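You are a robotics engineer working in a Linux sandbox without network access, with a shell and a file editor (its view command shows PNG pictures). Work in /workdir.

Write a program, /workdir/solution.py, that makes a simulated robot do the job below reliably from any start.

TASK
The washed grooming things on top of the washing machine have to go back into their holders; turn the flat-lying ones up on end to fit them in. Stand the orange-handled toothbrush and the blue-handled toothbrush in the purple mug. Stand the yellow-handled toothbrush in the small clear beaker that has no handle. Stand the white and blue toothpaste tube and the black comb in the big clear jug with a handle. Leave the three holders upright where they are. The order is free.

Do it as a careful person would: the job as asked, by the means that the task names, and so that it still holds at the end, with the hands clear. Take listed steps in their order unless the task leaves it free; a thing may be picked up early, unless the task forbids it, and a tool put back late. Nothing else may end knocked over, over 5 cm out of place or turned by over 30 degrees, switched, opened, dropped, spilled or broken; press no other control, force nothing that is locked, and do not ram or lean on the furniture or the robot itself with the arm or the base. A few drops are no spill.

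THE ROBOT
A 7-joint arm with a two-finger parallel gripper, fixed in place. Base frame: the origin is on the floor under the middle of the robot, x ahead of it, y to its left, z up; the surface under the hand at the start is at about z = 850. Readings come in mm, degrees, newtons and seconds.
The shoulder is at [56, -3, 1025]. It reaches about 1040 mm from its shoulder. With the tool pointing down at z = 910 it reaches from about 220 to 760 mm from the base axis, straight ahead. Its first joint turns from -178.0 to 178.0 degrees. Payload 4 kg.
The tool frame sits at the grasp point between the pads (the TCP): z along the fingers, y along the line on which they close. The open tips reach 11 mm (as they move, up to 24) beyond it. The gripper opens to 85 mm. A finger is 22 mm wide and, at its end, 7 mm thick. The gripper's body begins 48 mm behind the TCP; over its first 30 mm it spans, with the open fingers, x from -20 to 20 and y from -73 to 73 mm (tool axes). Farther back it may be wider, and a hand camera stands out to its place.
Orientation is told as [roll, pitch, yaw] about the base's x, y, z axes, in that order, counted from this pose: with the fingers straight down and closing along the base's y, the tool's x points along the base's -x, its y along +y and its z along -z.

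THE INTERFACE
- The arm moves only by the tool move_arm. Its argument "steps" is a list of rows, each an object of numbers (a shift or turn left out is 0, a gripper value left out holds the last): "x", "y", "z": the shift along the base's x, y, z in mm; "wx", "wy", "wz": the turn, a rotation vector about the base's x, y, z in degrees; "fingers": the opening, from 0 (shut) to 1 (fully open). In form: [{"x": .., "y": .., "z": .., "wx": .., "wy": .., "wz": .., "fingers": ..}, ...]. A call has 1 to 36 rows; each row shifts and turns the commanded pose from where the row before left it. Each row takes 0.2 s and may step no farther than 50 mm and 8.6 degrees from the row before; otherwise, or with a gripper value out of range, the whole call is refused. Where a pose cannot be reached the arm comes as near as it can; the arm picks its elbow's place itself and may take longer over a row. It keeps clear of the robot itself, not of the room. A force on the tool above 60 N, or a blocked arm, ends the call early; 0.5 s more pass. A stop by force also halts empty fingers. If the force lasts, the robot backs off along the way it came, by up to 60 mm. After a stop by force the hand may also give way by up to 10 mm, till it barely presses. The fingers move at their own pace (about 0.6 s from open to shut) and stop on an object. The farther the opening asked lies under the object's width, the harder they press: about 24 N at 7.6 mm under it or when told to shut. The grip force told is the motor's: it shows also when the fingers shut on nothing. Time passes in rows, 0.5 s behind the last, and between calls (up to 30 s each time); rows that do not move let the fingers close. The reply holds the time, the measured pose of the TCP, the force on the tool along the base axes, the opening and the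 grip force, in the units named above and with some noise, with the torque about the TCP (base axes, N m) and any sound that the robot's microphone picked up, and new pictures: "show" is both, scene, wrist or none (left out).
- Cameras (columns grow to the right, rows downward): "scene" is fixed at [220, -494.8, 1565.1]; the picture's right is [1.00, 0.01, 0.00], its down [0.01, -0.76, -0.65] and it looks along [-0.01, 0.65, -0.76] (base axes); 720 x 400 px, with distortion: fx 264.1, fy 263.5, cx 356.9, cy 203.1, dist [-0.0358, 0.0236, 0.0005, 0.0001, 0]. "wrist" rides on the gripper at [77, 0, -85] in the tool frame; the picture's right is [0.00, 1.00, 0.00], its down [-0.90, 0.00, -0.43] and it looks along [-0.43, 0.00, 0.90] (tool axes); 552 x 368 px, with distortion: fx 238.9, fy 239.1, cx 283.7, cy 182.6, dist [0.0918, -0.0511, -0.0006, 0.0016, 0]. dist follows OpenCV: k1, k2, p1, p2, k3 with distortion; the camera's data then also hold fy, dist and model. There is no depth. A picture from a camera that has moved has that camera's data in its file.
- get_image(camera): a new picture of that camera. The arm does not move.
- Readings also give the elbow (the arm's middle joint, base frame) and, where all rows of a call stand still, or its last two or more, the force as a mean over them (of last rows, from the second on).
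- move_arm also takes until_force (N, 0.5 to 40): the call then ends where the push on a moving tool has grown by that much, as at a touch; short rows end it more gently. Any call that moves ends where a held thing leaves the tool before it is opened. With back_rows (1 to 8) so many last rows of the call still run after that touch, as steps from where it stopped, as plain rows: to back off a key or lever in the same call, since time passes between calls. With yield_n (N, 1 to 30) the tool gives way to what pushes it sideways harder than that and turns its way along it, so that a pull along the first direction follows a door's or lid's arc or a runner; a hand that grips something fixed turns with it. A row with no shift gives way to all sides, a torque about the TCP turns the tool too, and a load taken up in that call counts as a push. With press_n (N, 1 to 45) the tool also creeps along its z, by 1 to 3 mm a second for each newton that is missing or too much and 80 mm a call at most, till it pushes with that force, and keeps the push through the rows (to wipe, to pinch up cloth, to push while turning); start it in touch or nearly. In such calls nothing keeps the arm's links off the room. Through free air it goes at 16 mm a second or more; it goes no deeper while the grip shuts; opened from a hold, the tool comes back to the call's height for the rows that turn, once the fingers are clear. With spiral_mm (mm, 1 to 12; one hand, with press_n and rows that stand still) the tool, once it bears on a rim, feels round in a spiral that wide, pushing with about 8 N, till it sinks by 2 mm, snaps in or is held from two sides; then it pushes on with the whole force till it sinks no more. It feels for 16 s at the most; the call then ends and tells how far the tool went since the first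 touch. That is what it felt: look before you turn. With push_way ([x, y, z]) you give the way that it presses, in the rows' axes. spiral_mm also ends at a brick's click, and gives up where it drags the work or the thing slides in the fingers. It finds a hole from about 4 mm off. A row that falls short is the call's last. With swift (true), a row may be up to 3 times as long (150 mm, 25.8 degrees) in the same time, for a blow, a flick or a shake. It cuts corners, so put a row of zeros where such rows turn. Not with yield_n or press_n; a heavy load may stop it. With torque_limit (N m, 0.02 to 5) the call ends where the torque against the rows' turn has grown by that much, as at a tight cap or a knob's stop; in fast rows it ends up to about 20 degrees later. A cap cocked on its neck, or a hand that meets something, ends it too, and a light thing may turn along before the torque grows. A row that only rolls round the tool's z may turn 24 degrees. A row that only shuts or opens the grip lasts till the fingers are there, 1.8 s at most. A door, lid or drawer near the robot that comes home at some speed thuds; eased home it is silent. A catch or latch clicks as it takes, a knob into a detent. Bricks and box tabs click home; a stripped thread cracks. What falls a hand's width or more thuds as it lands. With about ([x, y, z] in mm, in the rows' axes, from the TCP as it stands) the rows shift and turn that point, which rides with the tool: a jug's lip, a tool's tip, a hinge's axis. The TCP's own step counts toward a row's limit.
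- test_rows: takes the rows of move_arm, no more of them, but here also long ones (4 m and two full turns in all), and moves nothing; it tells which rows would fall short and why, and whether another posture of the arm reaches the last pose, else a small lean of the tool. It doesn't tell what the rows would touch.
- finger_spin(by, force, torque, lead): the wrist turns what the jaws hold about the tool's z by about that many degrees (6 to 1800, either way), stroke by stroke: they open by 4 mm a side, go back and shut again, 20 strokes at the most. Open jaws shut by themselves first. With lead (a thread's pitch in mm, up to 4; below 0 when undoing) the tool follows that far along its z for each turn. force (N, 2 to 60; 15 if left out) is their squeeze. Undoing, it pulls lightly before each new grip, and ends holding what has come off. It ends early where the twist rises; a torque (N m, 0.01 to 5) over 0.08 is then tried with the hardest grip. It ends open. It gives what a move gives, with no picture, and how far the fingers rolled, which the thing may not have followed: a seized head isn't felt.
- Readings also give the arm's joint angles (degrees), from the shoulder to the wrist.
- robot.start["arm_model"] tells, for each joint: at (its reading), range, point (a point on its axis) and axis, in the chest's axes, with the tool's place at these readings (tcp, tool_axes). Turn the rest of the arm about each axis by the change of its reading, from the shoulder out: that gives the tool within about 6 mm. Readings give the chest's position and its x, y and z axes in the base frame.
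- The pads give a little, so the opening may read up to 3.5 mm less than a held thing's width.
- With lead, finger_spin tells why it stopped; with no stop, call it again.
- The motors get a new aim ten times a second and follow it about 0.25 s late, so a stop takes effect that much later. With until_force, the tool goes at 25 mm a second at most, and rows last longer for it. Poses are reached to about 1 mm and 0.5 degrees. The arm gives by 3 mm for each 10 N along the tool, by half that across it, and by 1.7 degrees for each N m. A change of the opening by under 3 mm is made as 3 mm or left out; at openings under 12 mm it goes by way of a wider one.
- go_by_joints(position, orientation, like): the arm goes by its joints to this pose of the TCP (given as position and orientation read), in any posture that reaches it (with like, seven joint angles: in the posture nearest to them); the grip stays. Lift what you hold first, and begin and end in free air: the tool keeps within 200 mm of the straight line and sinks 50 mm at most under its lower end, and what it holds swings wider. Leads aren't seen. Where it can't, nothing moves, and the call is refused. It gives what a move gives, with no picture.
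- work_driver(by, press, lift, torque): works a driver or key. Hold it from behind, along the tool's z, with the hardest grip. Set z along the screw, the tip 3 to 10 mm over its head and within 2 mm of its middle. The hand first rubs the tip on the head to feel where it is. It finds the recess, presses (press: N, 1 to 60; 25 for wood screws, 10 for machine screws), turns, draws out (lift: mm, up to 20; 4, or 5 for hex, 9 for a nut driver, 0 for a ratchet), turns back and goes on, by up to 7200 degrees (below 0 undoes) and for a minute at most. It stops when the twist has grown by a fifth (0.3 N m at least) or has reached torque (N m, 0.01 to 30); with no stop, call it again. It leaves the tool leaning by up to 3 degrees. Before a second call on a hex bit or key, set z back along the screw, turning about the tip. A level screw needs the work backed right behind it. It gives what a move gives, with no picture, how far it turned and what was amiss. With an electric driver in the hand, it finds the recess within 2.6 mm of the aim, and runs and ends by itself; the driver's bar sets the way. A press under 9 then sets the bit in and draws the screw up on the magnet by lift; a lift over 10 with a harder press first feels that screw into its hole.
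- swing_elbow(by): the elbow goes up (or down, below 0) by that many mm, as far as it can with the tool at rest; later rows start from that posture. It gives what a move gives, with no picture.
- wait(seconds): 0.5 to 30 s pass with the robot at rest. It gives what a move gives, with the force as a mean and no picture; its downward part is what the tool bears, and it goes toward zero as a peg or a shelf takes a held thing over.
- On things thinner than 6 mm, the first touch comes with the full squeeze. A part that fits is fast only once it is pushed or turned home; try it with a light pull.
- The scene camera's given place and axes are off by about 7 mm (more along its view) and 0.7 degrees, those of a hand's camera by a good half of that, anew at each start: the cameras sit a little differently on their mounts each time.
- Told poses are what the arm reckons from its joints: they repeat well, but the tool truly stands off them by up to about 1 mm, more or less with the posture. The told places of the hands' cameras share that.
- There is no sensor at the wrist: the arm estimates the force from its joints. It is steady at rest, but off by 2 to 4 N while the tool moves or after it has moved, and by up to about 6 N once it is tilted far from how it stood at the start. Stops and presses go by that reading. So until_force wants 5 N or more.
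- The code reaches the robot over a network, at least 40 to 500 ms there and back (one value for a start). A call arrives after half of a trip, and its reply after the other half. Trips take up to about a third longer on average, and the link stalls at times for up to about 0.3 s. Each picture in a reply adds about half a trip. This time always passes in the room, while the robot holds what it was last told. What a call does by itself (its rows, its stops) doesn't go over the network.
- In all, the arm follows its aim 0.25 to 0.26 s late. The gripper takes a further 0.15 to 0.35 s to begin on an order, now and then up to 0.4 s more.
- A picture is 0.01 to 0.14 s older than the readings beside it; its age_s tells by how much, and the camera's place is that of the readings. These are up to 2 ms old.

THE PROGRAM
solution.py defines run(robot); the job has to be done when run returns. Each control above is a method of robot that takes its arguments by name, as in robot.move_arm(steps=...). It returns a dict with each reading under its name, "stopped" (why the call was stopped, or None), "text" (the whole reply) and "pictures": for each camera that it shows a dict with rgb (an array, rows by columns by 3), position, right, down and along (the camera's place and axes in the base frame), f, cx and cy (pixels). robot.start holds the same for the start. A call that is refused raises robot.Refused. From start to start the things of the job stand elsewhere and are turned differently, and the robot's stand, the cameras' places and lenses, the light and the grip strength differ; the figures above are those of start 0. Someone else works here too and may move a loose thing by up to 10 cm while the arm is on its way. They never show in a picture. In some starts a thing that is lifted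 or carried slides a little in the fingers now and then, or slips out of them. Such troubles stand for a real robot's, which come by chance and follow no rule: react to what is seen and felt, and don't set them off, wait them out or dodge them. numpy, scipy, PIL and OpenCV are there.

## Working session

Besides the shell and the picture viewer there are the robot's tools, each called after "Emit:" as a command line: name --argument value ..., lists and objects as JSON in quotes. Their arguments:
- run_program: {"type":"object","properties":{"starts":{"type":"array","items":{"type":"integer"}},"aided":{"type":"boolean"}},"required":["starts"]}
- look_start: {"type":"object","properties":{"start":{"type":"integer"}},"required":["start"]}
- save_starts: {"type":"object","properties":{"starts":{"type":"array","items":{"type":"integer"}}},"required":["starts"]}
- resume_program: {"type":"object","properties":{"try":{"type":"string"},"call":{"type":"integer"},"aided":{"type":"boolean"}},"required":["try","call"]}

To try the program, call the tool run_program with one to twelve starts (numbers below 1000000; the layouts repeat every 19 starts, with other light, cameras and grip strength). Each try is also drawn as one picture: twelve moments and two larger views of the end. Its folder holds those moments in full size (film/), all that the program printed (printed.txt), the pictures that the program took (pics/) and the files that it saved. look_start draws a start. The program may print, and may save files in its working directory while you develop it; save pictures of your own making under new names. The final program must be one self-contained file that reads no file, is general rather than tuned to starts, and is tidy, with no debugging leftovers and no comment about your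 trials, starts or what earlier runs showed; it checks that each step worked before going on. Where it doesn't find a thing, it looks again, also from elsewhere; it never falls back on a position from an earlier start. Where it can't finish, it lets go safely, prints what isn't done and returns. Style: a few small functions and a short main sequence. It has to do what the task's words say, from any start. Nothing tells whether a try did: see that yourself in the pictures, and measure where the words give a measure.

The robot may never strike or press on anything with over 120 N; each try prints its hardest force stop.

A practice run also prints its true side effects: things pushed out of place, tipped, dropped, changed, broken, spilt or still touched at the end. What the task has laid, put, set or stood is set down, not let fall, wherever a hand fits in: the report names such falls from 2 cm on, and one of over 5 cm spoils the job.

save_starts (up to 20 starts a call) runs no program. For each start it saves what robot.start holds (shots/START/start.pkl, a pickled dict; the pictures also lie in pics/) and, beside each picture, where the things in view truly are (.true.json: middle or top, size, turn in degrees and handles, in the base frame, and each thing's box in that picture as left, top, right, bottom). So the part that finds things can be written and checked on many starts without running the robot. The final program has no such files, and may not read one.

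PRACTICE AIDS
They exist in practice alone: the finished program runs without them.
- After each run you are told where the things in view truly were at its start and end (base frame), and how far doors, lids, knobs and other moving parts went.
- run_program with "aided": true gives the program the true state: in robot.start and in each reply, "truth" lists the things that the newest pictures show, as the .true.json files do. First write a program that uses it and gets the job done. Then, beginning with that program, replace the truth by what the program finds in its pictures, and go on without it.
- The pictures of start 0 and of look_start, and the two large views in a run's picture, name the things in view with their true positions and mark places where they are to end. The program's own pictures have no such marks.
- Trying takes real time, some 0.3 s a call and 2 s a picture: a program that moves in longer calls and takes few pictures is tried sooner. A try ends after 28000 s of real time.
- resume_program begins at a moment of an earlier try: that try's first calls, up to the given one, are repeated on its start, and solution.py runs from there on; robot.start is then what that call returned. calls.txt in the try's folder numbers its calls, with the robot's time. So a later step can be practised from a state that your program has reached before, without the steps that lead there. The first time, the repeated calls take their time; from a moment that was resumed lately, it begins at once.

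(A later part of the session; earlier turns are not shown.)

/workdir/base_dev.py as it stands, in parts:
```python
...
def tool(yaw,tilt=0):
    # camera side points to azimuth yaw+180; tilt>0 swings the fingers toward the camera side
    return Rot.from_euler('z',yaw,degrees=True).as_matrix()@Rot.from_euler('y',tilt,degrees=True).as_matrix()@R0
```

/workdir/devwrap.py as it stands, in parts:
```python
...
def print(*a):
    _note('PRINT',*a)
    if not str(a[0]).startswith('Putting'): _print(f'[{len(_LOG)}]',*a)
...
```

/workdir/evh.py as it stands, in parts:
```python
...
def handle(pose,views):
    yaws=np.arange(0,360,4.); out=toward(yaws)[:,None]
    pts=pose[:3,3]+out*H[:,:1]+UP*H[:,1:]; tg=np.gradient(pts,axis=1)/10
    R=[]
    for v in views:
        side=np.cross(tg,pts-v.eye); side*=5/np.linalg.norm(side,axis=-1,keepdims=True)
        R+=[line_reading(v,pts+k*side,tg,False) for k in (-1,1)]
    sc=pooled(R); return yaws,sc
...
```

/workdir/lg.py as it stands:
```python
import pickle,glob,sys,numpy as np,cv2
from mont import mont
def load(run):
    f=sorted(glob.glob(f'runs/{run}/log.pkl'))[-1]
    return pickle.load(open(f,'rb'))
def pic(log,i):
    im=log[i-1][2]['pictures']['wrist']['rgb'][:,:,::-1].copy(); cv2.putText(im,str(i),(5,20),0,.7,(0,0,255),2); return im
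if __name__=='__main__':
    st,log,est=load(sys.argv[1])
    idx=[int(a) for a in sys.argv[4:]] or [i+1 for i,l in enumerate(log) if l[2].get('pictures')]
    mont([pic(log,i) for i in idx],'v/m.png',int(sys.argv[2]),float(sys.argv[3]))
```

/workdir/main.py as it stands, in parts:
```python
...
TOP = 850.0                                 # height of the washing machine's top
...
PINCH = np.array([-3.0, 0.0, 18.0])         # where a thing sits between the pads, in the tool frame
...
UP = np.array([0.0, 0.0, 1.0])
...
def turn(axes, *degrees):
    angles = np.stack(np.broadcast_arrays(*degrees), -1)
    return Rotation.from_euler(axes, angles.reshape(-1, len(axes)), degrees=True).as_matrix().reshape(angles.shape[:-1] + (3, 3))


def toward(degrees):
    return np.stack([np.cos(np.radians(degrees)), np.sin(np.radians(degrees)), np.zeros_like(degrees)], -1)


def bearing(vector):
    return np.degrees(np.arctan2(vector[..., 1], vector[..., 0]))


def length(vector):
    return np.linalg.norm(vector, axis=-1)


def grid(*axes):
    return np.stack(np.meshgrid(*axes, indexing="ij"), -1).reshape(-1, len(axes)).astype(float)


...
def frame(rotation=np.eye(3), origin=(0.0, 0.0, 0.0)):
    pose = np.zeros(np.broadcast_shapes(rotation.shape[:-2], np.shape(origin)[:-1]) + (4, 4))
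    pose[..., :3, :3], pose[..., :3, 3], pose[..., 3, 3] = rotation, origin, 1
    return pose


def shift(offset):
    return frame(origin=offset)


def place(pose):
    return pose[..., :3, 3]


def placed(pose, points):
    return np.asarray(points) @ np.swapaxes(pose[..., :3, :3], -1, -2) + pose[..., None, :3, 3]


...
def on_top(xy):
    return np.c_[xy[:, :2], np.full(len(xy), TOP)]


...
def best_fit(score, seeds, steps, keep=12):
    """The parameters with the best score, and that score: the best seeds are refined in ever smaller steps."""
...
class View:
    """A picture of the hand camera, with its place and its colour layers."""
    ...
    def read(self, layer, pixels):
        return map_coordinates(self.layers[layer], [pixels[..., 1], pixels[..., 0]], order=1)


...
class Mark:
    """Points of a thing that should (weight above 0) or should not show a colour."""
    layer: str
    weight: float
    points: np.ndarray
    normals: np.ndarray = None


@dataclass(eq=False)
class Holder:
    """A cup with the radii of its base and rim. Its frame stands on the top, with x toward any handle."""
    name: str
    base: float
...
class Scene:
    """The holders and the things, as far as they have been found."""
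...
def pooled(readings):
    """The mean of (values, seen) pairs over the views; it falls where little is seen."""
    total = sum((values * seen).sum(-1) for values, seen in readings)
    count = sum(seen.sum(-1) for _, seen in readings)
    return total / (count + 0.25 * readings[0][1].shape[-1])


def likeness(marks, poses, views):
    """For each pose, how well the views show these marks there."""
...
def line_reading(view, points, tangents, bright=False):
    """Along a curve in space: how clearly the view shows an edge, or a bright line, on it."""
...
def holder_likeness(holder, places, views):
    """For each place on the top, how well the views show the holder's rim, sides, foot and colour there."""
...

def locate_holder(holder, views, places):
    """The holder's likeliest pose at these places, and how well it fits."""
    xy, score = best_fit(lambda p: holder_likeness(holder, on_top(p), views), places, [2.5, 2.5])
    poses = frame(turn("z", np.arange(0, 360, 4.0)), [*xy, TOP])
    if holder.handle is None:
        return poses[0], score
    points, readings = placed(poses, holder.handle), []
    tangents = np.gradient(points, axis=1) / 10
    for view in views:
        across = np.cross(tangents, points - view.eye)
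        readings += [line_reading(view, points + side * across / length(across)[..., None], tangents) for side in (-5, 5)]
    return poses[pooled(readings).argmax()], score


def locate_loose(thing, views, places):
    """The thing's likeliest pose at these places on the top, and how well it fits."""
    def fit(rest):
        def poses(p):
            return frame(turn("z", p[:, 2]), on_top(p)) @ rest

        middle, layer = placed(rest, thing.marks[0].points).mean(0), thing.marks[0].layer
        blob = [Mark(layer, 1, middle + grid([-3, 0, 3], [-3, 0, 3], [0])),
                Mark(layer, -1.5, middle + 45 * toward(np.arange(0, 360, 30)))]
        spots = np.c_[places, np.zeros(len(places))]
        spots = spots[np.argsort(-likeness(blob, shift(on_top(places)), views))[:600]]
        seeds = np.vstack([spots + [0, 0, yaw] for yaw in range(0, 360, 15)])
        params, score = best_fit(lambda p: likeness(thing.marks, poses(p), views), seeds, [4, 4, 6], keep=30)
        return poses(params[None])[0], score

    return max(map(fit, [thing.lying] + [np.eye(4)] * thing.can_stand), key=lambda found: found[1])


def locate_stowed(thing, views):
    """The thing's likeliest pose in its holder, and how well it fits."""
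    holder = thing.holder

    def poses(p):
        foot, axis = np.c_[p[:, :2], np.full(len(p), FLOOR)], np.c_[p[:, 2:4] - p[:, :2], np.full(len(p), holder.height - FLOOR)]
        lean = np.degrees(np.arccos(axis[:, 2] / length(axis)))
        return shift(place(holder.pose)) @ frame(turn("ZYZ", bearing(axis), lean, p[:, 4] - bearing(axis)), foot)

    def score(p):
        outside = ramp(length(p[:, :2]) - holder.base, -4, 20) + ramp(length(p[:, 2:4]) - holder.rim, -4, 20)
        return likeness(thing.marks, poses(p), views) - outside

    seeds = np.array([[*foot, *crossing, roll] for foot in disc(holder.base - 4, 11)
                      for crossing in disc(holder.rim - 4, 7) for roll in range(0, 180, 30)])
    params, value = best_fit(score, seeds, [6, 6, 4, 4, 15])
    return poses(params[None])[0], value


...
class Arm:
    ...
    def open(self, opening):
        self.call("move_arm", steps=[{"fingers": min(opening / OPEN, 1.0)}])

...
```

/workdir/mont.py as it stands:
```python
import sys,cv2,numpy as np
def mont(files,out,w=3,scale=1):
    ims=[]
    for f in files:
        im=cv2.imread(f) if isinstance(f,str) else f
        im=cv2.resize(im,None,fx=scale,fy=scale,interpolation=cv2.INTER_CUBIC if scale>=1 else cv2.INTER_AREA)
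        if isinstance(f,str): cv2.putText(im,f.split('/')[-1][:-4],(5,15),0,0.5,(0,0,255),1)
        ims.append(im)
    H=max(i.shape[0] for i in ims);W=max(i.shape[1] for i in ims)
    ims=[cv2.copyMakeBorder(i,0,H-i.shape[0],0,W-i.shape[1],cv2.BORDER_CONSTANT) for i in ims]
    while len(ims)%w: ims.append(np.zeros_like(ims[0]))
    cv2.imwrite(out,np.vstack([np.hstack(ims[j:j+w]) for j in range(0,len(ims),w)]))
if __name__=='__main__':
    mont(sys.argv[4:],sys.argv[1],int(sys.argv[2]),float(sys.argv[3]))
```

```bash
cd /workdir && python3 tr.py 008_start0 122 235 est | cut -c1-150
```

```text
123 loose tube <[ 497.9 -333.8 868.1] z-az 76 lean 95 x-az 76> 0.16 
123 loose tube <[ 511.7 -139.1 850. ] z-az 0 lean 0 x-az -36> 0.11 
127 loose tube <[ 476.9 -150.2 868.1] z-az -3 lean 95 x-az -3> 0.21 
127 loose tube <[ 501.4 -179.7 850. ] z-az 0 lean 0 x-az 56> 0.10 
131 loose tube <[ 477.7 -150.7 868.1] z-az -0 lean 95 x-az -0> 0.22 
131 stowed tube <[ 589.2 -229.1 854. ] z-az 163 lean 7 x-az -7> 0.01 
131 PRINT Putting the comb in the jug.
131 plan_grip comb hand [ 543.2 -68.8 876.1 -116.9 40. ] held [ 94.1 0. 109.7] open 54 
135 loose comb <[609.9 59.2 852.5] z-az -118 lean 90 x-az 62> 0.64 
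135 plan_grip comb hand [ 543.9 -67.3 876.1 -117.6 40. ] held [ 94.1 0. 109.7] open 54 
137 loose comb <[537. -83.3 852.5] z-az 62 lean 90 x-az -118> 0.72 
137 plan_grip comb hand [ 545. -68. 876.1 -117.6 40. ] held [ 94.1 0. 109.7] open 54 
140 mv 13 t 428.6 [ 544.5 -68.5 872.5 -117.6 40.3] F [0.2, 0.7, 3.0] w 54.4 stopped in row 13 as was asked; the commanded pose now lies on the row's l
143     TRUE comb [574, -10, 892] y63 t0
144 held comb <[ 94.1 0. 109.7] z-az 180 lean 130 x-az 0> 0.63 
145     TRUE comb [651, -130, 1071] y107 t65
146 held comb <[ 93.9 -0. 114.1] z-az 180 lean 131 x-az 0> 0.65 
146 holder jug <[ 616. -231.1 850. ] z-az 0 lean 0 x-az 12> 0.41 
146 plan_setting comb [ 11.6 -9.4 306.4 4. ] 
147     TRUE comb [631, -246, 1080] y138 t85
148     TRUE comb [631, -246, 1075] y138 t85
149 held comb <[93.2 0. 99.5] z-az 180 lean 127 x-az 0> 0.42 
150     TRUE comb [633, -249, 1058] y-178 t90
151 mv 27 t 452.5 [ 619.3 -229.6 999.5 -53.5 -49.7] F [-0.9, -0.2, -0.4] w 32.8 stopped in row 27 as was asked; the commanded pose now lies on the row
151     TRUE comb [633, -249, 934] y-132 t90
152     TRUE comb [631, -250, 934] y-86 t90
160 holder jug <[ 616.4 -232.5 850. ] z-az 0 lean 0 x-az -68> 0.61 
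160 stowed comb <[ 630.1 -252.9 854. ] z-az 9 lean 1 x-az 121> 0.48 
160 PRINT Putting the blue in the mug.
160 plan_grip blue hand [ 511.2 -264. 877.2 -90.3 20. ] held [109.1 0. 62.3] open 32 
164 loose blue <[ 514. -138.2 856. ] z-az -90 lean 90 x-az 90> 0.89 
164 plan_grip blue hand [ 514. -262.1 877.2 -90. 20. ] held [109.1 0. 62.3] open 32 
166 loose blue <[ 514.8 -137. 856. ] z-az -90 lean 90 x-az 90> 0.91 
166 plan_grip blue hand [ 514.8 -267.9 877.2 -90. 20. ] held [115.7 0. 64.7] open 32 
169 mv 13 t 491.0 [ 514.8 -267.5 875.6 -90.2 19.9] F [0.1, 0.2, 1.9] w 32.5 stopped in row 12 as was asked; the commanded pose now lies on the row's l
172     TRUE br [510, -229, 896] y179 t90
173 held blue <[109.1 -0. 82.8] z-az 180 lean 119 x-az 0> 0.78 
174     TRUE br [673, 92, 1120] y-57 t45
175 held blue <[109.4 -0. 78.4] z-az 180 lean 117 x-az 0> 0.75 
175 holder mug <[679.1 -20.1 850. ] z-az 0 lean 0 x-az 0> 1.01 
175 plan_setting blue [ 10.6 2.9 294.6 8.2] 
176     TRUE br [689, -25, 1132] y-66 t15
177     TRUE br [688, -26, 1050] y-66 t15
178 held blue <[109.4 -0. 80.3] z-az 180 lean 118 x-az 0> 0.73 
179     TRUE br [688, -25, 1045] y-66 t16
180     TRUE br [688, -25, 948] y-66 t16
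181     TRUE br [691, -41, 937] y-34 t32
189 holder mug <[679.5 -19.9 850. ] z-az 0 lean 0 x-az 0> 1.04 
189 stowed blue <[676.7 -20.4 854. ] z-az -45 lean 10 x-az 119> 0.57 
189 PRINT Putting the orange in the mug.
189 plan_grip orange hand [ 421.1 -260.2 877.2 -90.4 30. ] held [100.6 0. 82.6] open 32 
193 loose orange <[ 424.7 -129.9 856. ] z-az -90 lean 90 x-az 90> 0.79 
193 plan_grip orange hand [ 424.7 -258.3 877.2 -90. 30. ] held [100.6 0. 82.6] open 32 
195 loose orange <[ 425.9 -130.4 856. ] z-az -90 lean 90 x-az 90> 0.81 
195 plan_grip orange hand [ 425.9 -258.8 877.2 -90. 30. ] held [100.6 0. 82.6] open 32 
198 mv 13 t 551.6 [ 425.7 -258.6 875.9 -90.2 30.3] F [-0.6, -0.8, 2.8] w 32.0 stopped in row 11 as was asked; the commanded pose now lies on the row's
201     TRUE br [421, -221, 896] y-177 t90
202 held orange <[101.7 -0. 84.8] z-az 180 lean 121 x-az -0> 0.73 
203     TRUE br [666, 81, 1141] y-57 t34
204 held orange <[102.3 -0. 83.9] z-az 180 lean 120 x-az -0> 0.79 
204 holder mug <[679.2 -21.1 850. ] z-az 0 lean 0 x-az 0> 0.86 
204 plan_setting orange [ -7.5 15.8 332.7 6.2] 
205     TRUE br [678, -12, 1155] y-27 t6
206     TRUE br [679, -13, 1051] y-28 t6
207 held orange <[103.4 -0. 87.7] z-az 180 lean 121 x-az -0> 0.75 
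208     TRUE br [679, -12, 1046] y-27 t7
209     TRUE br [678, -12, 950] y-27 t7; br [693, -41, 938] y-45 t30
210     TRUE br [703, -11, 941] y-46 t28
218 holder mug <[678.8 -21.3 850. ] z-az 0 lean 0 x-az 0> 0.89 
218 stowed blue <[694.8 -22.8 854. ] z-az -107 lean 8 x-az 111> 0.47 
218 stowed orange <[683.9 -29.6 854. ] z-az 51 lean 18 x-az 153> 0.58 
218 PRINT Putting the yellow in the beaker.
218 plan_grip yellow hand [463.2 -32.1 877.2 -90. 30. ] held [100.6 0. 82.6] open 32 
222 loose yellow <[463.8 97.3 856. ] z-az -89 lean 90 x-az 91> 0.68 
222 plan_grip yellow hand [465.4 -31.1 877.2 -89.3 30. ] held [100.6 0. 82.6] open 32 
224 loose yellow <[464.7 97.3 856. ] z-az -89 lean 90 x-az 91> 0.74 
224 plan_grip yellow hand [466.2 -31.1 877.2 -89.3 30. ] held [100.6 0. 82.6] open 32 
227 mv 13 t 614.1 [465.7 -31.3 875.9 -89.4 30. ] F [-0.5, -1.1, 1.8] w 31.6 stopped in row 11 as was asked; the commanded pose now lies on the row's l
230     TRUE br [460, 7, 896] y179 t90
231 held yellow <[102.3 0. 84.4] z-az -180 lean 120 x-az 0> 0.69 
232     TRUE br [622, 243, 1143] y-40 t35
233 held yellow <[103.2 0. 85. ] z-az -180 lean 120 x-az 0> 0.69 
233 holder beaker <[735. 200.7 850. ] z-az 0 lean 0 x-az 0> 0.42 
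233 plan_setting yellow [ -6.1 2.8 337.1 12.5] 
234     TRUE br [743, 189, 1158] y-23 t13
235     TRUE br [743, 190, 1047] y-23 t13
```

```bash
cd /workdir && python3 tr.py 008_start1 33 215 est | grep -v "plan_grip" | cut -c1-130
```

```text
33 holder beaker <[264.2 493.7 850. ] z-az 0 lean 0 x-az 0> 0.56 
33 loose blue <[495.3 230.4 856. ] z-az -44 lean 90 x-az 136> 0.94 
33 loose orange <[426.2 172.8 856. ] z-az -44 lean 90 x-az 136> 0.98 
33 loose yellow <[294.4 362.1 856. ] z-az -45 lean 90 x-az 135> 0.83 
33 loose comb <[416. 539.7 852.5] z-az -126 lean 90 x-az 54> 0.73 
33 loose tube <[477.9 688.8 850. ] z-az 0 lean 0 x-az -152> 0.61 
33 PRINT Putting the tube in the jug.
37 loose tube <[474.8 689.6 850. ] z-az 0 lean 0 x-az 34> 0.76 
41     TRUE tube [478, 692, 969] y123 t1
42 held tube <[ 87.1 0. 114.1] z-az -180 lean 140 x-az 180> 0.64 
43     TRUE tube [610, 336, 1079] y47 t19
44 held tube <[ 85.9 0. 113.5] z-az -180 lean 140 x-az 180> 0.51 
44 holder jug <[710.8 283.9 850. ] z-az 0 lean 0 x-az -28> 0.29 
44 plan_setting tube [ 9.2 -2. 347.9 -1.9] 
45     TRUE tube [716, 283, 1081] y68 t1
46     TRUE tube [717, 283, 1076] y68 t2
47 held tube <[ 85.5 0. 113.9] z-az -180 lean 140 x-az 180> 0.56 
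48     TRUE tube [715, 283, 1070] y68 t2
49     TRUE tube [716, 283, 938] y68 t2
50     TRUE tube [713, 282, 933] y63 t0
58 holder jug <[710.9 284.5 850. ] z-az 0 lean 0 x-az -156> 0.54 
58 stowed tube <[713.6 281.4 854. ] z-az -50 lean 0 x-az 153> 0.44 
58 PRINT Putting the comb in the jug.
62 loose comb <[416.5 542.1 852.5] z-az -126 lean 90 x-az 54> 0.67 
64 loose comb <[321.8 411.2 852.5] z-az 54 lean 90 x-az -126> 0.73 
67 mv 12 t 170.8 [ 332. 426.6 872. -126. 40.3] F [-0.2, -1.3, -2.0] w 54.5 stopped in row 12 as was asked; the commanded pose now 
70     TRUE comb [368, 476, 892] y54 t0
71 held comb <[ 94. 0. 107.3] z-az -180 lean 129 x-az 0> 0.65 
72     TRUE comb [599, 318, 1109] y148 t66
73 held comb <[ 89.9 0. 102.1] z-az -180 lean 129 x-az 0> 0.55 
73 holder jug <[699.2 269.1 850. ] z-az 0 lean 0 x-az 8> 0.34 
74     TRUE comb [621, 342, 1102] y-178 t66
76     TRUE comb [561, 249, 1101] y113 t65
77 holder jug <[710.5 283.8 850. ] z-az 0 lean 0 x-az -152> 0.44 
77 stowed tube <[712.9 281.1 854. ] z-az -13 lean 0 x-az -28> 0.43 
77 plan_setting comb [ 9.6 26.3 70.6 0. ] 
78     TRUE comb [599, 230, 1111] y-11 t41
79     TRUE comb [722, 312, 1111] y58 t92
80     TRUE comb [722, 312, 1068] y55 t92
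81 held comb <[ 92.4 0. 111.5] z-az -180 lean 131 x-az 0> 0.36 
82     TRUE comb [721, 310, 1070] y-55 t90
83     TRUE comb [721, 310, 937] y-73 t89
84     TRUE comb [721, 308, 934] y99 t90
92 holder jug <[711.1 284. 850. ] z-az 0 lean 0 x-az 4> 0.54 
92 stowed tube <[713.3 280.6 854. ] z-az 53 lean 0 x-az 151> 0.45 
92 stowed comb <[717.6 307.9 854. ] z-az -10 lean 6 x-az 64> 0.31 
92 PRINT Putting the blue in the mug.
96 loose blue <[494.8 233.4 856. ] z-az -45 lean 90 x-az 135> 0.95 
98 loose blue <[494.7 232.1 856. ] z-az -44 lean 90 x-az 136> 0.97 
101 mv 12 t 260.5 [583.5 146.1 875.4 -43.9 20.4] F [-0.1, -2.0, 0.3] w 31.9 stopped in row 12 as was asked; the commanded pose now
104     TRUE br [559, 165, 896] y71 t90
105 held blue <[108. 0. 65.4] z-az -180 lean 112 x-az 0> 0.82 
106     TRUE br [459, 496, 1110] y-14 t45
107 held blue <[107.5 0. 66.6] z-az -180 lean 112 x-az 0> 0.76 
107 holder mug <[576.8 501.3 850. ] z-az 0 lean 0 x-az 0> 0.64 
108     TRUE br [472, 519, 1111] y21 t45
110     TRUE br [446, 417, 1110] y-49 t45
111 holder mug <[578. 500.5 850. ] z-az 0 lean 0 x-az 0> 1.08 
111 plan_setting blue [ 1.2 8.1 -5. 9.2] 
112     TRUE br [593, 503, 1132] y-5 t11
113     TRUE br [592, 504, 1052] y-4 t12
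114 held blue <[107.6 0. 61.7] z-az -180 lean 110 x-az 0> 0.73 
115     TRUE br [593, 503, 1043] y-5 t9
116     TRUE br [593, 503, 947] y-5 t9
117     TRUE br [605, 499, 937] y-12 t32
125 holder mug <[577.7 500. 850. ] z-az 0 lean 0 x-az 0> 0.95 
125 stowed blue <[603.3 504.2 854. ] z-az -165 lean 6 x-az 175> 0.97 
125 PRINT Putting the orange in the mug.
129 loose orange <[426. 175. 856.] z-az -44 lean 90 x-az 136> 0.91 
131 loose orange <[425.7 174. 856. ] z-az -44 lean 90 x-az 136> 0.95 
134 mv 13 t 323.5 [517.6 84.7 875.4 -44. 29.8] F [0.7, -2.2, 1.2] w 32.4 stopped in row 12 as was asked; the commanded pose now li
137     TRUE br [490, 106, 897] y74 t90
138 held orange <[101.6 0. 83. ] z-az -180 lean 120 x-az 0> 0.79 
139     TRUE br [450, 471, 1143] y-15 t35
140 held orange <[101.7 0. 83.2] z-az -180 lean 120 x-az 0> 0.79 
140 holder mug <[578.4 500.2 850. ] z-az 0 lean 0 x-az 0> 0.87 
140 plan_setting orange [-18.1 12. 18.6 2.8] 
141     TRUE br [565, 509, 1160] y18 t3
142     TRUE br [566, 509, 1050] y19 t3
143 held orange <[104.3 0. 87.1] z-az -180 lean 121 x-az 0> 0.71 
144     TRUE br [564, 509, 1048] y19 t4
145     TRUE br [565, 509, 952] y19 t4; mug [577, 503, 894] y-138 t0; br [603, 500, 938] y-9 t31
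146     TRUE br [558, 506, 947] y19 t2
147     TRUE br [561, 507, 947] y19 t1
154 holder mug <[580.6 504.3 850. ] z-az 0 lean 0 x-az 0> 0.85 
154 stowed blue <[599.8 497.2 854. ] z-az 148 lean 6 x-az -25> 0.91 
154 stowed orange <[601.5 513.2 854. ] z-az -174 lean 25 x-az 176> 0.92 
154 PRINT Putting the yellow in the beaker.
158 loose yellow <[293.5 363.7 856. ] z-az -45 lean 90 x-az 135> 0.77 
160 loose yellow <[293.3 362.8 856. ] z-az -44 lean 90 x-az 136> 0.84 
163 mv 13 t 381.0 [386.2 273.7 875.3 -43.4 29.8] F [-0.1, -0.4, -0.4] w 31.9 stopped in row 12 as was asked; the commanded pose no
166     TRUE br [357, 295, 896] y75 t90
167 held yellow <[103.1 0. 83.5] z-az -180 lean 120 x-az 0> 0.71 
168     TRUE br [171, 540, 1142] y7 t31
169 held yellow <[98.4 0. 92.2] z-az -180 lean 124 x-az 0> 0.58 
169 holder beaker <[264.8 491.8 850. ] z-az 0 lean 0 x-az 0> 0.46 
169 plan_setting yellow [-6.4 -3. 20.5 12.9] 
170     TRUE br [279, 493, 1158] y21 t14
171     TRUE br [280, 495, 1048] y20 t14
172 held yellow <[98.2 0. 94.5] z-az -180 lean 125 x-az 0> 0.52 
173     TRUE br [279, 493, 1043] y20 t14
174     TRUE br [279, 494, 950] y20 t15
175     TRUE br [291, 497, 939] y23 t28
183 holder beaker <[265.4 493.1 850. ] z-az 0 lean 0 x-az 0> 0.53 
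183 stowed yellow <[253.6 486. 854. ] z-az 18 lean 25 x-az -7> 0.49 
198 holder mug <[573.5 500.3 850. ] z-az 0 lean 0 x-az 0> 0.97 
202 holder mug <[574.8 502.9 850. ] z-az 0 lean 0 x-az 0> 0.85 
202 holder jug <[710.6 283.3 850. ] z-az 0 lean 0 x-az -152> 0.56 
206 holder jug <[711.1 284.1 850. ] z-az 0 lean 0 x-az 4> 0.57 
206 holder beaker <[264.1 494.7 850. ] z-az 0 lean 0 x-az 0> 0.47 
210 holder beaker <[265. 492.7 850. ] z-az 0 lean 0 x-az 0> 0.53 
210 stowed blue <[600.1 497.6 854. ] z-az 152 lean 6 x-az -23> 0.90 
210 stowed orange <[599.3 511.5 854. ] z-az -176 lean 24 x-az -1> 0.85 
210 stowed yellow <[255.4 483.8 854. ] z-az 26 lean 22 x-az -176> 0.48 
210 stowed comb <[717.1 308.2 854. ] z-az -10 lean 6 x-az 62> 0.31 
210 stowed tube <[713.1 280.8 854. ] z-az 114 lean 0 x-az 150> 0.45 
```

```bash
cd /workdir && python3 tr.py 008_start0 270 276 j | cut -c1-170; python3 tr.py 008_start0 305 327 est | cut -c1-150;  python3 tr.py 008_start0 390 394 j | cut -c1-170; python3 lg.py 008_start1 4 0.7 123 125 152 154 56 58 90 92 42 71 73 81
```

```text
270 holder jug <[ 616.7 -232.4 850. ] z-az 0 lean 0 x-az 12> 0.61 
270 holder beaker <[733.5 195.6 850. ] z-az 0 lean 0 x-az 0> 0.43 
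271 mv 18 t 724.2 [ 654.2 263.3 1117.7 -5.2 -25.3] j [31, 32, 2, 55, 14, 72, 143] F [0.3, -0.4, -1.0] w 85.2 
273 mv 12 t 728.6 [ 618.4 199.5 1117.2 -75. -24.6] j [35, 49, 17, 24, 13, 112, 86] F [0.1, -1.1, -1.1] w 85.2 
274 holder beaker <[732.8 198. 850. ] z-az 0 lean 0 x-az 0> 0.53 
274 stowed blue <[694.9 -20.7 854. ] z-az -106 lean 9 x-az 106> 0.47 
274 stowed orange <[683.3 -29. 854. ] z-az 50 lean 18 x-az 154> 0.59 
274 stowed yellow <[748.5 183.6 854. ] z-az 108 lean 5 x-az 144> 0.65 
274 stowed comb <[ 630.7 -252.6 854. ] z-az -69 lean 0 x-az 120> 0.48 
274 loose tube <[232.3 121.9 850. ] z-az 0 lean 0 x-az -167> 0.20 
275 mv 19 t 750.0 [ 157.7 171.4 1117.8 4.4 -25.1] j [74, -21, -15, 114, 20, 85, 95] F [-0.1, -0.2, 0.2] w 85.2 
275 PRINT Setback: the arm did not get where it should.
276 mv 2 t 751.1 [ 157.9 171.3 1138.4 4.4 -25.2] j [74, -22, -15, 110, 20, 88, 96] F [-1.2, -1.4, -0.7] w 85.2 
306 loose tube <[240. 145. 868.1] z-az 94 lean 95 x-az 94> 0.02 
306 loose tube <[722. -58.1 850. ] z-az 0 lean 0 x-az -96> 0.14 
310 loose tube <[739. -40.1 868.1] z-az -164 lean 95 x-az -164> 0.24 
310 PRINT Putting the tube in the jug.
310 plan_grip tube hand [ 613.4 -76.9 875.4 -163.7 30. ] held [109.7 0. 71.8] open 68 
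314 loose tube <[ 791.8 -124.8 868.1] z-az 134 lean 95 x-az 134> 0.26 
314 plan_grip tube hand [ 695.4 -26.2 875.4 -225.6 30. ] held [115.7 -0. 75.3] open 68 
314 plan_grip tube hand [ 695.4 -26.2 875.4 -225.6 30. ] held [115.7 -0. 75.3] open 68 
317     TRUE br [704, -14, 940] y-48 t29; br [692, -42, 939] y-47 t28
318 loose tube <[813.1 -2.1 868.1] z-az 165 lean 95 x-az 165> 0.28 
318 plan_grip tube hand [ 690.8 30.7 875.2 -195. 20. ] held [116.5 0. 50.1] open 68 
318 plan_grip tube hand [ 690.8 30.7 875.2 -195. 20. ] held [116.5 0. 50.1] open 68 
322 loose tube <[696.9 -40.2 850. ] z-az 0 lean 0 x-az 133> 0.30 
322 plan_grip tube hand [ 690.7 -46. 988.5 -317.1 -45. ] held [ 91.9 0. 103.9] open 60 
322 plan_grip tube hand [ 690.7 -46. 988.5 -317.1 -45. ] held [ 91.9 0. 103.9] open 60 
326 loose tube <[718.1 11.8 850. ] z-az 0 lean 0 x-az 89> 0.34 
326 plan_grip tube hand [710.2 14.9 988.5 -21.5 -45. ] held [ 91.9 0. 103.9] open 60 
326 PRINT Setback: it does not stay in one place.
391 mv 12 t 1130.7 [ 617.9 198.6 1117.9 -74.6 -24.8] j [35, 48, 17, 25, 13, 111, 86] F [0.2, 0.4, -1.3] w 85.2 
392 holder beaker <[732.2 197.6 850. ] z-az 0 lean 0 x-az 0> 0.53 
392 stowed blue <[697. -24. 854.] z-az -117 lean 8 x-az 110> 0.46 
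392 stowed orange <[684.5 -28.8 854. ] z-az 47 lean 17 x-az 147> 0.59 
392 stowed yellow <[748.9 183.9 854. ] z-az 113 lean 5 x-az 140> 0.66 
392 stowed comb <[ 630.3 -253.4 854. ] z-az 28 lean 1 x-az 121> 0.48 
392 loose tube <[233. 121.2 850. ] z-az 0 lean 0 x-az 15> 0.21 
393 mv 19 t 1152.1 [ 157.1 171.2 1119. 4.7 -25. ] j [74, -22, -15, 114, 19, 85, 95] F [-0.1, -0.6, -0.4] w 85.2 
393 PRINT Setback: the arm did not get where it should.
394 mv 2 t 1153.3 [ 157.7 170.7 1138.1 4.7 -25. ] j [74, -22, -14, 110, 20, 88, 96] F [-0.6, -0.6, -1.3] w 85.2 
```

View /workdir/v/m.png

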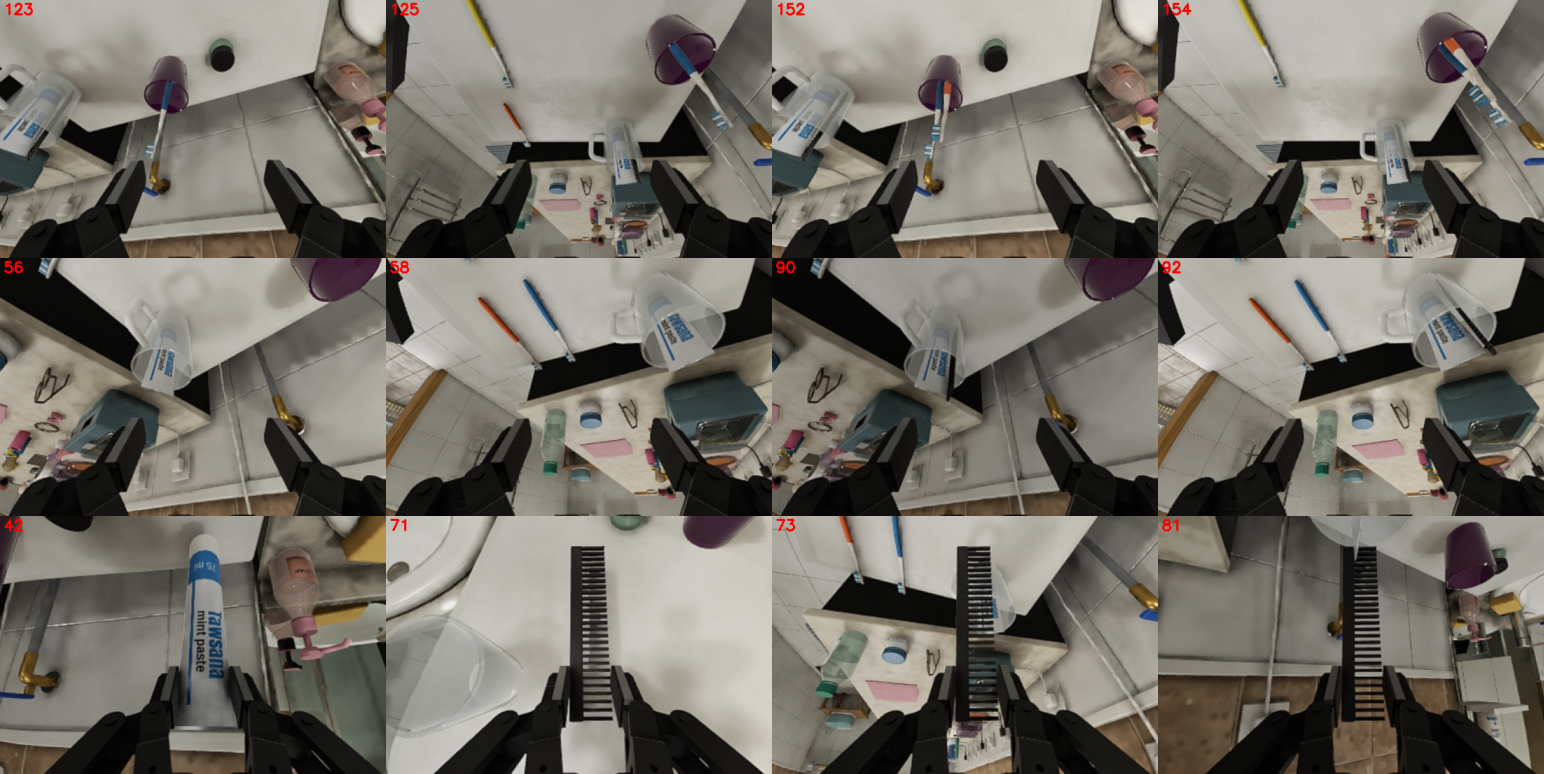

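```bash
cd /workdir && python3 - <<'EOF'
s=open('main.py').read()
def rep(a,b,n=1):
    global s
    assert s.count(a)>=1,a
    s=s.replace(a,b)
rep('''    normals: np.ndarray = None

''','''    normals: np.ndarray = None

    def above(self, height):
        kept = self.points[:, 2] > height
        return Mark(self.layer, self.weight, self.points[kept], None if self.normals is None else self.normals[kept])

''')
rep('''    """The thing's likeliest pose in its holder, and how well it fits."""
    holder = thing.holder
''','''    """The thing's likeliest pose in its holder, and how well it fits. Only its upper part shows there."""
    holder, marks = thing.holder, [mark.above(70) for mark in thing.marks if mark.points[:, 2].max() > 70]
''')
rep('return likeness(thing.marks, poses(p), views) - outside','return likeness(marks, poses(p), views) - outside')
a=s.index('def locate_holder'); b=s.index('def locate_loose')
s=s[:a]+'''def locate_holder(holder, views, places):
    """The holder's likeliest pose at these places, and how well it fits."""
    xy, fit = best_fit(lambda p: holder_likeness(holder, on_top(p), views), places, [2.5, 2.5])
    return shift([*xy, TOP]), fit


def locate_handle(holder, views):
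    """The holder's pose, turned to where the views show both edges of its handle."""
    poses = frame(turn("z", np.arange(0, 360, 4.0)), place(holder.pose))
    points, readings = placed(poses, holder.handle), []
    tangents = np.gradient(points, axis=1) / 10
    for view in views:
        across = np.cross(tangents, points - view.eye)
        readings += [line_reading(view, points + side * across / length(across)[..., None], tangents) for side in (-5, 5)]
    return poses[pooled(readings).argmax()]


'''+s[b:]
open('main.py','w').write(s)
EOF
cat > t3.py <<'EOF'
from main import *
import lg,sys
np.set_printoptions(suppress=True,precision=1)
def truth(log,k,name):
    return [t for t in log[k-1][2]['truth'] if t['name']==name]
NM={'comb':'comb','toothpaste tube':'mint paste tube'}
for run in sys.argv[1:]:
    st,log,est=lg.load(run)
    m=[e[3] for e in est if e[1]=='calibrate'][0]
    pics=[i+1 for i,l in enumerate(log) if l[2].get('pictures')]
    V=lambda *i:[View(log[k-1][2],m) for k in i]
    sc=Scene(640*toward(0.)); H={h.name:h for h in sc.holders}; T={t.name:t for t in sc.things}; last={}
    sweep=None
    for k,fn,who,r in est:
        if k>280: break
        if fn=='locate_holder':
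            H[who[0]].pose=r[0]; last[who[0]]=[p for p in pics if p<=k][-2:]
            if who[0]=='mug' and sweep is None: sweep=[p for p in pics if p<=k][-6:]
            if who[0]=='jug' and 0:
                print(k,'handle',[round(bearing(locate_handle(H['jug'],V(*ids))[:3,0])) for ids in (last['jug'],sweep,sweep+last['jug'])],[t['yaw']+180 for t in truth(log,k,'measuring jug')])
        if fn=='locate_stowed':
            th=T[who[0]]; ids=last[th.holder.name]; p,f=locate_stowed(th,V(*ids))
            c=placed(p,[[0,0,{'comb':80,'toothpaste tube':79}.get(th.name,92)]])[0]
            tr=sorted(truth(log,ids[-1],NM.get(th.name,'toothbrush')),key=lambda t:length(c-t['centre']))[:1]
            print(k,th.name,ids,'centre',c,'az',round(bearing(p[:3,2])),'lean',round(np.degrees(np.arccos(p[2,2]))),round(f,2),[(t['centre'],t['yaw'],t['tilt']) for t in tr])
EOF
python3 t3.py 008_start0 008_start1; sed -i 's/ and 0:/ and 1:/; s/if fn==.locate_stowed.:/if 0:/' t3.py; python3 t3.py 008_start0 008_start1
```

```text
131 toothpaste tube [113, 115] centre [ 580.  -226.2  932.4] az 163 lean 7 0.01 [([295.0, 69.0, 12.0], -17.0, 95)]
160 comb [158, 160] centre [ 630.7 -252.   934. ] az -58 lean 1 0.61 [([631.0, -250.0, 934.0], -127.0, 90)]
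189 blue toothbrush [187, 189] centre [690.  -36.2 936.4] az -63 lean 26 0.89 [([691.0, -41.0, 937.0], -34.0, 32)]
218 blue toothbrush [216, 218] centre [696.5 -39.4 933.6] az -60 lean 30 0.87 [([693.0, -42.0, 938.0], -42.0, 29)]
218 orange toothbrush [216, 218] centre [701.5  -8.5 939.7] az 4 lean 21 0.93 [([703.0, -11.0, 941.0], -46.0, 28)]
247 yellow toothbrush [245, 247] centre [750.7 188.5 939.4] az -17 lean 22 0.88 [([753.0, 186.0, 939.0], -20.0, 28)]
274 blue toothbrush [264, 266] centre [693.6 -38.7 935.9] az -92 lean 27 0.9 [([693.0, -42.0, 938.0], -42.0, 29)]
274 orange toothbrush [264, 266] centre [700.7  -8.2 939.8] az 5 lean 21 0.93 [([703.0, -11.0, 941.0], -46.0, 28)]
274 yellow toothbrush [272, 274] centre [750.2 189.  939.3] az -17 lean 22 0.87 [([753.0, 186.0, 939.0], -20.0, 28)]
274 comb [268, 270] centre [ 630.9 -253.2  934. ] az -26 lean 0 0.61 [([631.0, -250.0, 934.0], -127.0, 90)]
58 toothpaste tube [56, 58] centre [717.5 279.5 932.8] az 157 lean 4 0.43 [([713.0, 281.0, 933.0], 63.0, 0)]
77 toothpaste tube [75, 77] centre [716.5 280.1 932.7] az 157 lean 5 0.43 [([713.0, 281.0, 933.0], 63.0, 0)]
92 toothpaste tube [90, 92] centre [717.4 279.7 932.7] az 157 lean 5 0.44 [([713.0, 281.0, 933.0], 63.0, 0)]
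92 comb [90, 92] centre [724.8 306.1 933.4] az -3 lean 7 0.46 [([721.0, 308.0, 934.0], -109.0, 90)]
125 blue toothbrush [123, 125] centre [599.3 502.  937.8] az 0 lean 24 1.12 [([605.0, 499.0, 937.0], -12.0, 32)]
154 blue toothbrush [152, 154] centre [595.1 502.2 940.2] az 8 lean 20 0.98 [([603.0, 500.0, 938.0], -9.0, 31)]
154 orange toothbrush [152, 154] centre [553.7 508.7 945.5] az 179 lean 6 1.04 [([560.0, 507.0, 947.0], 19.0, 0)]
183 yellow toothbrush [181, 183] centre [288.  499.2 936.2] az 13 lean 27 0.71 [([290.0, 498.0, 939.0], 23.0, 28)]
210 blue toothbrush [200, 202] centre [590.3 502.7 945.7] az 32 lean 4 1.02 [([603.0, 500.0, 938.0], -9.0, 31)]
210 orange toothbrush [200, 202] centre [552.4 508.6 945.9] az 29 lean 2 1.09 [([560.0, 507.0, 947.0], 19.0, 0)]
210 yellow toothbrush [208, 210] centre [288.2 498.7 936.7] az 14 lean 26 0.71 [([290.0, 498.0, 939.0], 23.0, 28)]
210 comb [204, 206] centre [724.2 306.4 933.3] az -7 lean 8 0.45 [([721.0, 308.0, 934.0], -109.0, 90)]
210 toothpaste tube [204, 206] centre [716.4 280.1 932.8] az 156 lean 4 0.44 [([713.0, 281.0, 933.0], 63.0, 0)]
25 handle [4, 16, 16] [13.0]
29 handle [12, 12, 12] [13.0]
70 handle [24, 12, 12] [13.0]
74 handle [12, 12, 12] [13.0]
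111 handle [12, 12, 12] [13.0]
115 handle [12, 12, 12] [13.0]
146 handle [12, 12, 12] [13.0]
160 handle [-68, 12, 12] [13.0]
266 handle [0, 12, 12] [13.0]
270 handle [12, 12, 12] [13.0]
25 handle [-164, -152, -152] [207.0]
29 handle [-152, -152, -152] [207.0]
44 handle [-28, -152, -152] [207.0]
58 handle [-156, -152, -152] [207.0]
73 handle [8, -160, -160] [207.0]
77 handle [-152, -152, -152] [207.0]
92 handle [4, -152, -152] [207.0]
202 handle [-164, -152, -152] [207.0]
206 handle [4, -152, -152] [207.0]
```

```bash
cd /workdir && cat > t4.py <<'EOF'
from main import *
import lg,sys
np.set_printoptions(suppress=True,precision=1)
NM={'comb':'comb','toothpaste tube':'mint paste tube'}
for run in sys.argv[1:]:
    st,log,est=lg.load(run)
    m=[e[3] for e in est if e[1]=='calibrate'][0]
    sc=Scene(640*toward(0.)); T={t.name:t for t in sc.things}
    for k,fn,who,r in est:
        if fn=='plan_grip': held=r[1]
        if fn=='locate_held':
            th=T[who[0]]; v=View(log[k-1][2],m); mid={'comb':80,'toothpaste tube':79}.get(th.name,92)
            def poses(p): return frame(turn("y", p[:, 1]), PINCH) @ shift(-PINCH) @ held @ shift(np.outer(-p[:, 0], UP))
            sc_=lambda p: likeness(th.marks,v.tool@poses(p),[v])
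            P=grid(np.arange(-30,51,1),np.arange(-60,31,1)); S=sc_(P)
            t=min([t for t in log[k-1][2]['truth'] if t['name']==NM.get(th.name,'toothbrush')],key=lambda t:length(place(v.tool)-t['centre']),default=None)
            C=placed(v.tool@poses(P),[[0,0,mid]])[:,0]
            tl=np.degrees(np.arccos((v.tool@poses(P))[:,2,2])); tt=t['tilt'] if th.name!='comb' else 90-t['tilt']
            e=length(C-t['centre'])+np.abs(tl-abs(tt))*2
            sl=P[:,1]==0; near=sl&(np.abs(P[:,0])<=4)
            print(k,th.name[:6],'true',P[e.argmin()],'nom %.2f'%S[(P==0).all(1)][0],'near',P[near][S[near].argmax()],'%.2f'%S[near].max(),'slide',P[sl][S[sl].argmax()],'%.2f'%S[sl].max(),'best',P[S.argmax()],'%.2f'%S.max())
EOF
python3 t4.py 008_start0 008_start1;  python3 lg.py 008_start0 4 0.7 41 46 91 173
```

```text
46 toothp true [23.  1.] nom 0.01 near [1. 0.] 0.01 slide [19.  0.] 0.04 best [50. 22.] 0.08
91 toothp true [0. 0.] nom 0.24 near [-3.  0.] 0.28 slide [-3.  0.] 0.28 best [ 4. -4.] 0.30
144 comb true [3. 0.] nom 0.63 near [0. 0.] 0.63 slide [0. 0.] 0.63 best [0. 0.] 0.63
146 comb true [3. 0.] nom 0.62 near [0. 0.] 0.62 slide [0. 0.] 0.62 best [ 3. -2.] 0.65
149 comb true [3. 0.] nom 0.39 near [0. 0.] 0.39 slide [0. 0.] 0.39 best [-14.   7.] 0.45
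173 blue t true [0. 0.] nom 0.76 near [-1.  0.] 0.77 slide [-1.  0.] 0.77 best [ 2. -9.] 0.81
175 blue t true [0. 0.] nom 0.70 near [0. 0.] 0.70 slide [0. 0.] 0.70 best [ 0. -7.] 0.77
178 blue t true [0. 0.] nom 0.69 near [1. 0.] 0.70 slide [1. 0.] 0.70 best [ 1. -8.] 0.76
202 orange true [1. 0.] nom 0.69 near [2. 0.] 0.74 slide [2. 0.] 0.74 best [ 3. -1.] 0.74
204 orange true [ 1. -1.] nom 0.75 near [2. 0.] 0.79 slide [2. 0.] 0.79 best [ 3. -1.] 0.80
207 orange true [2. 0.] nom 0.62 near [4. 0.] 0.75 slide [4. 0.] 0.75 best [ 6. -2.] 0.76
231 yellow true [1. 0.] nom 0.66 near [2. 0.] 0.70 slide [2. 0.] 0.70 best [ 3. -1.] 0.70
233 yellow true [1. 0.] nom 0.63 near [3. 0.] 0.69 slide [3. 0.] 0.69 best [ 4. -1.] 0.70
236 yellow true [1. 0.] nom 0.56 near [3. 0.] 0.64 slide [3. 0.] 0.64 best [ 4. -1.] 0.65
42 toothp true [ 1. -1.] nom 0.49 near [-2.  0.] 0.54 slide [-2.  0.] 0.54 best [ 4. -5.] 0.66
44 toothp true [ 1. -1.] nom 0.33 near [-4.  0.] 0.46 slide [-4.  0.] 0.46 best [ 4. -6.] 0.53
47 toothp true [ 0. -4.] nom 0.34 near [-3.  0.] 0.46 slide [-3.  0.] 0.46 best [ 2. -5.] 0.58
71 comb true [-1. -1.] nom 0.65 near [0. 0.] 0.65 slide [0. 0.] 0.65 best [-2.  1.] 0.65
73 comb true [-2. -1.] nom 0.42 near [-3.  0.] 0.54 slide [-3.  0.] 0.54 best [-9.  3.] 0.58
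81 comb true [-2. -1.] nom 0.32 near [-1.  0.] 0.35 slide [-1.  0.] 0.35 best [-14.  29.] 0.37
105 blue t true [-1.  0.] nom 0.78 near [0. 0.] 0.78 slide [0. 0.] 0.78 best [ 0. -2.] 0.80
107 blue t true [-2.  0.] nom 0.74 near [0. 0.] 0.74 slide [0. 0.] 0.74 best [ 2. -6.] 0.77
114 blue t true [-1.  0.] nom 0.70 near [-2.  0.] 0.73 slide [-2.  0.] 0.73 best [-1. -3.] 0.73
138 orange true [-1.  0.] nom 0.75 near [2. 0.] 0.79 slide [2. 0.] 0.79 best [2. 0.] 0.79
140 orange true [-1.  0.] nom 0.78 near [2. 0.] 0.80 slide [2. 0.] 0.80 best [2. 0.] 0.80
143 orange true [1. 0.] nom 0.54 near [4. 0.] 0.72 slide [5. 0.] 0.72 best [ 6. -1.] 0.73
167 yellow true [0. 0.] nom 0.60 near [3. 0.] 0.71 slide [3. 0.] 0.71 best [3. 0.] 0.71
169 yellow true [ 1. -4.] nom 0.48 near [-4.  0.] 0.54 slide [-4.  0.] 0.54 best [ 3. -4.] 0.60
172 yellow true [ 0. -3.] nom 0.40 near [-4.  0.] 0.45 slide [-5.  0.] 0.46 best [ 6. -6.] 0.55
```

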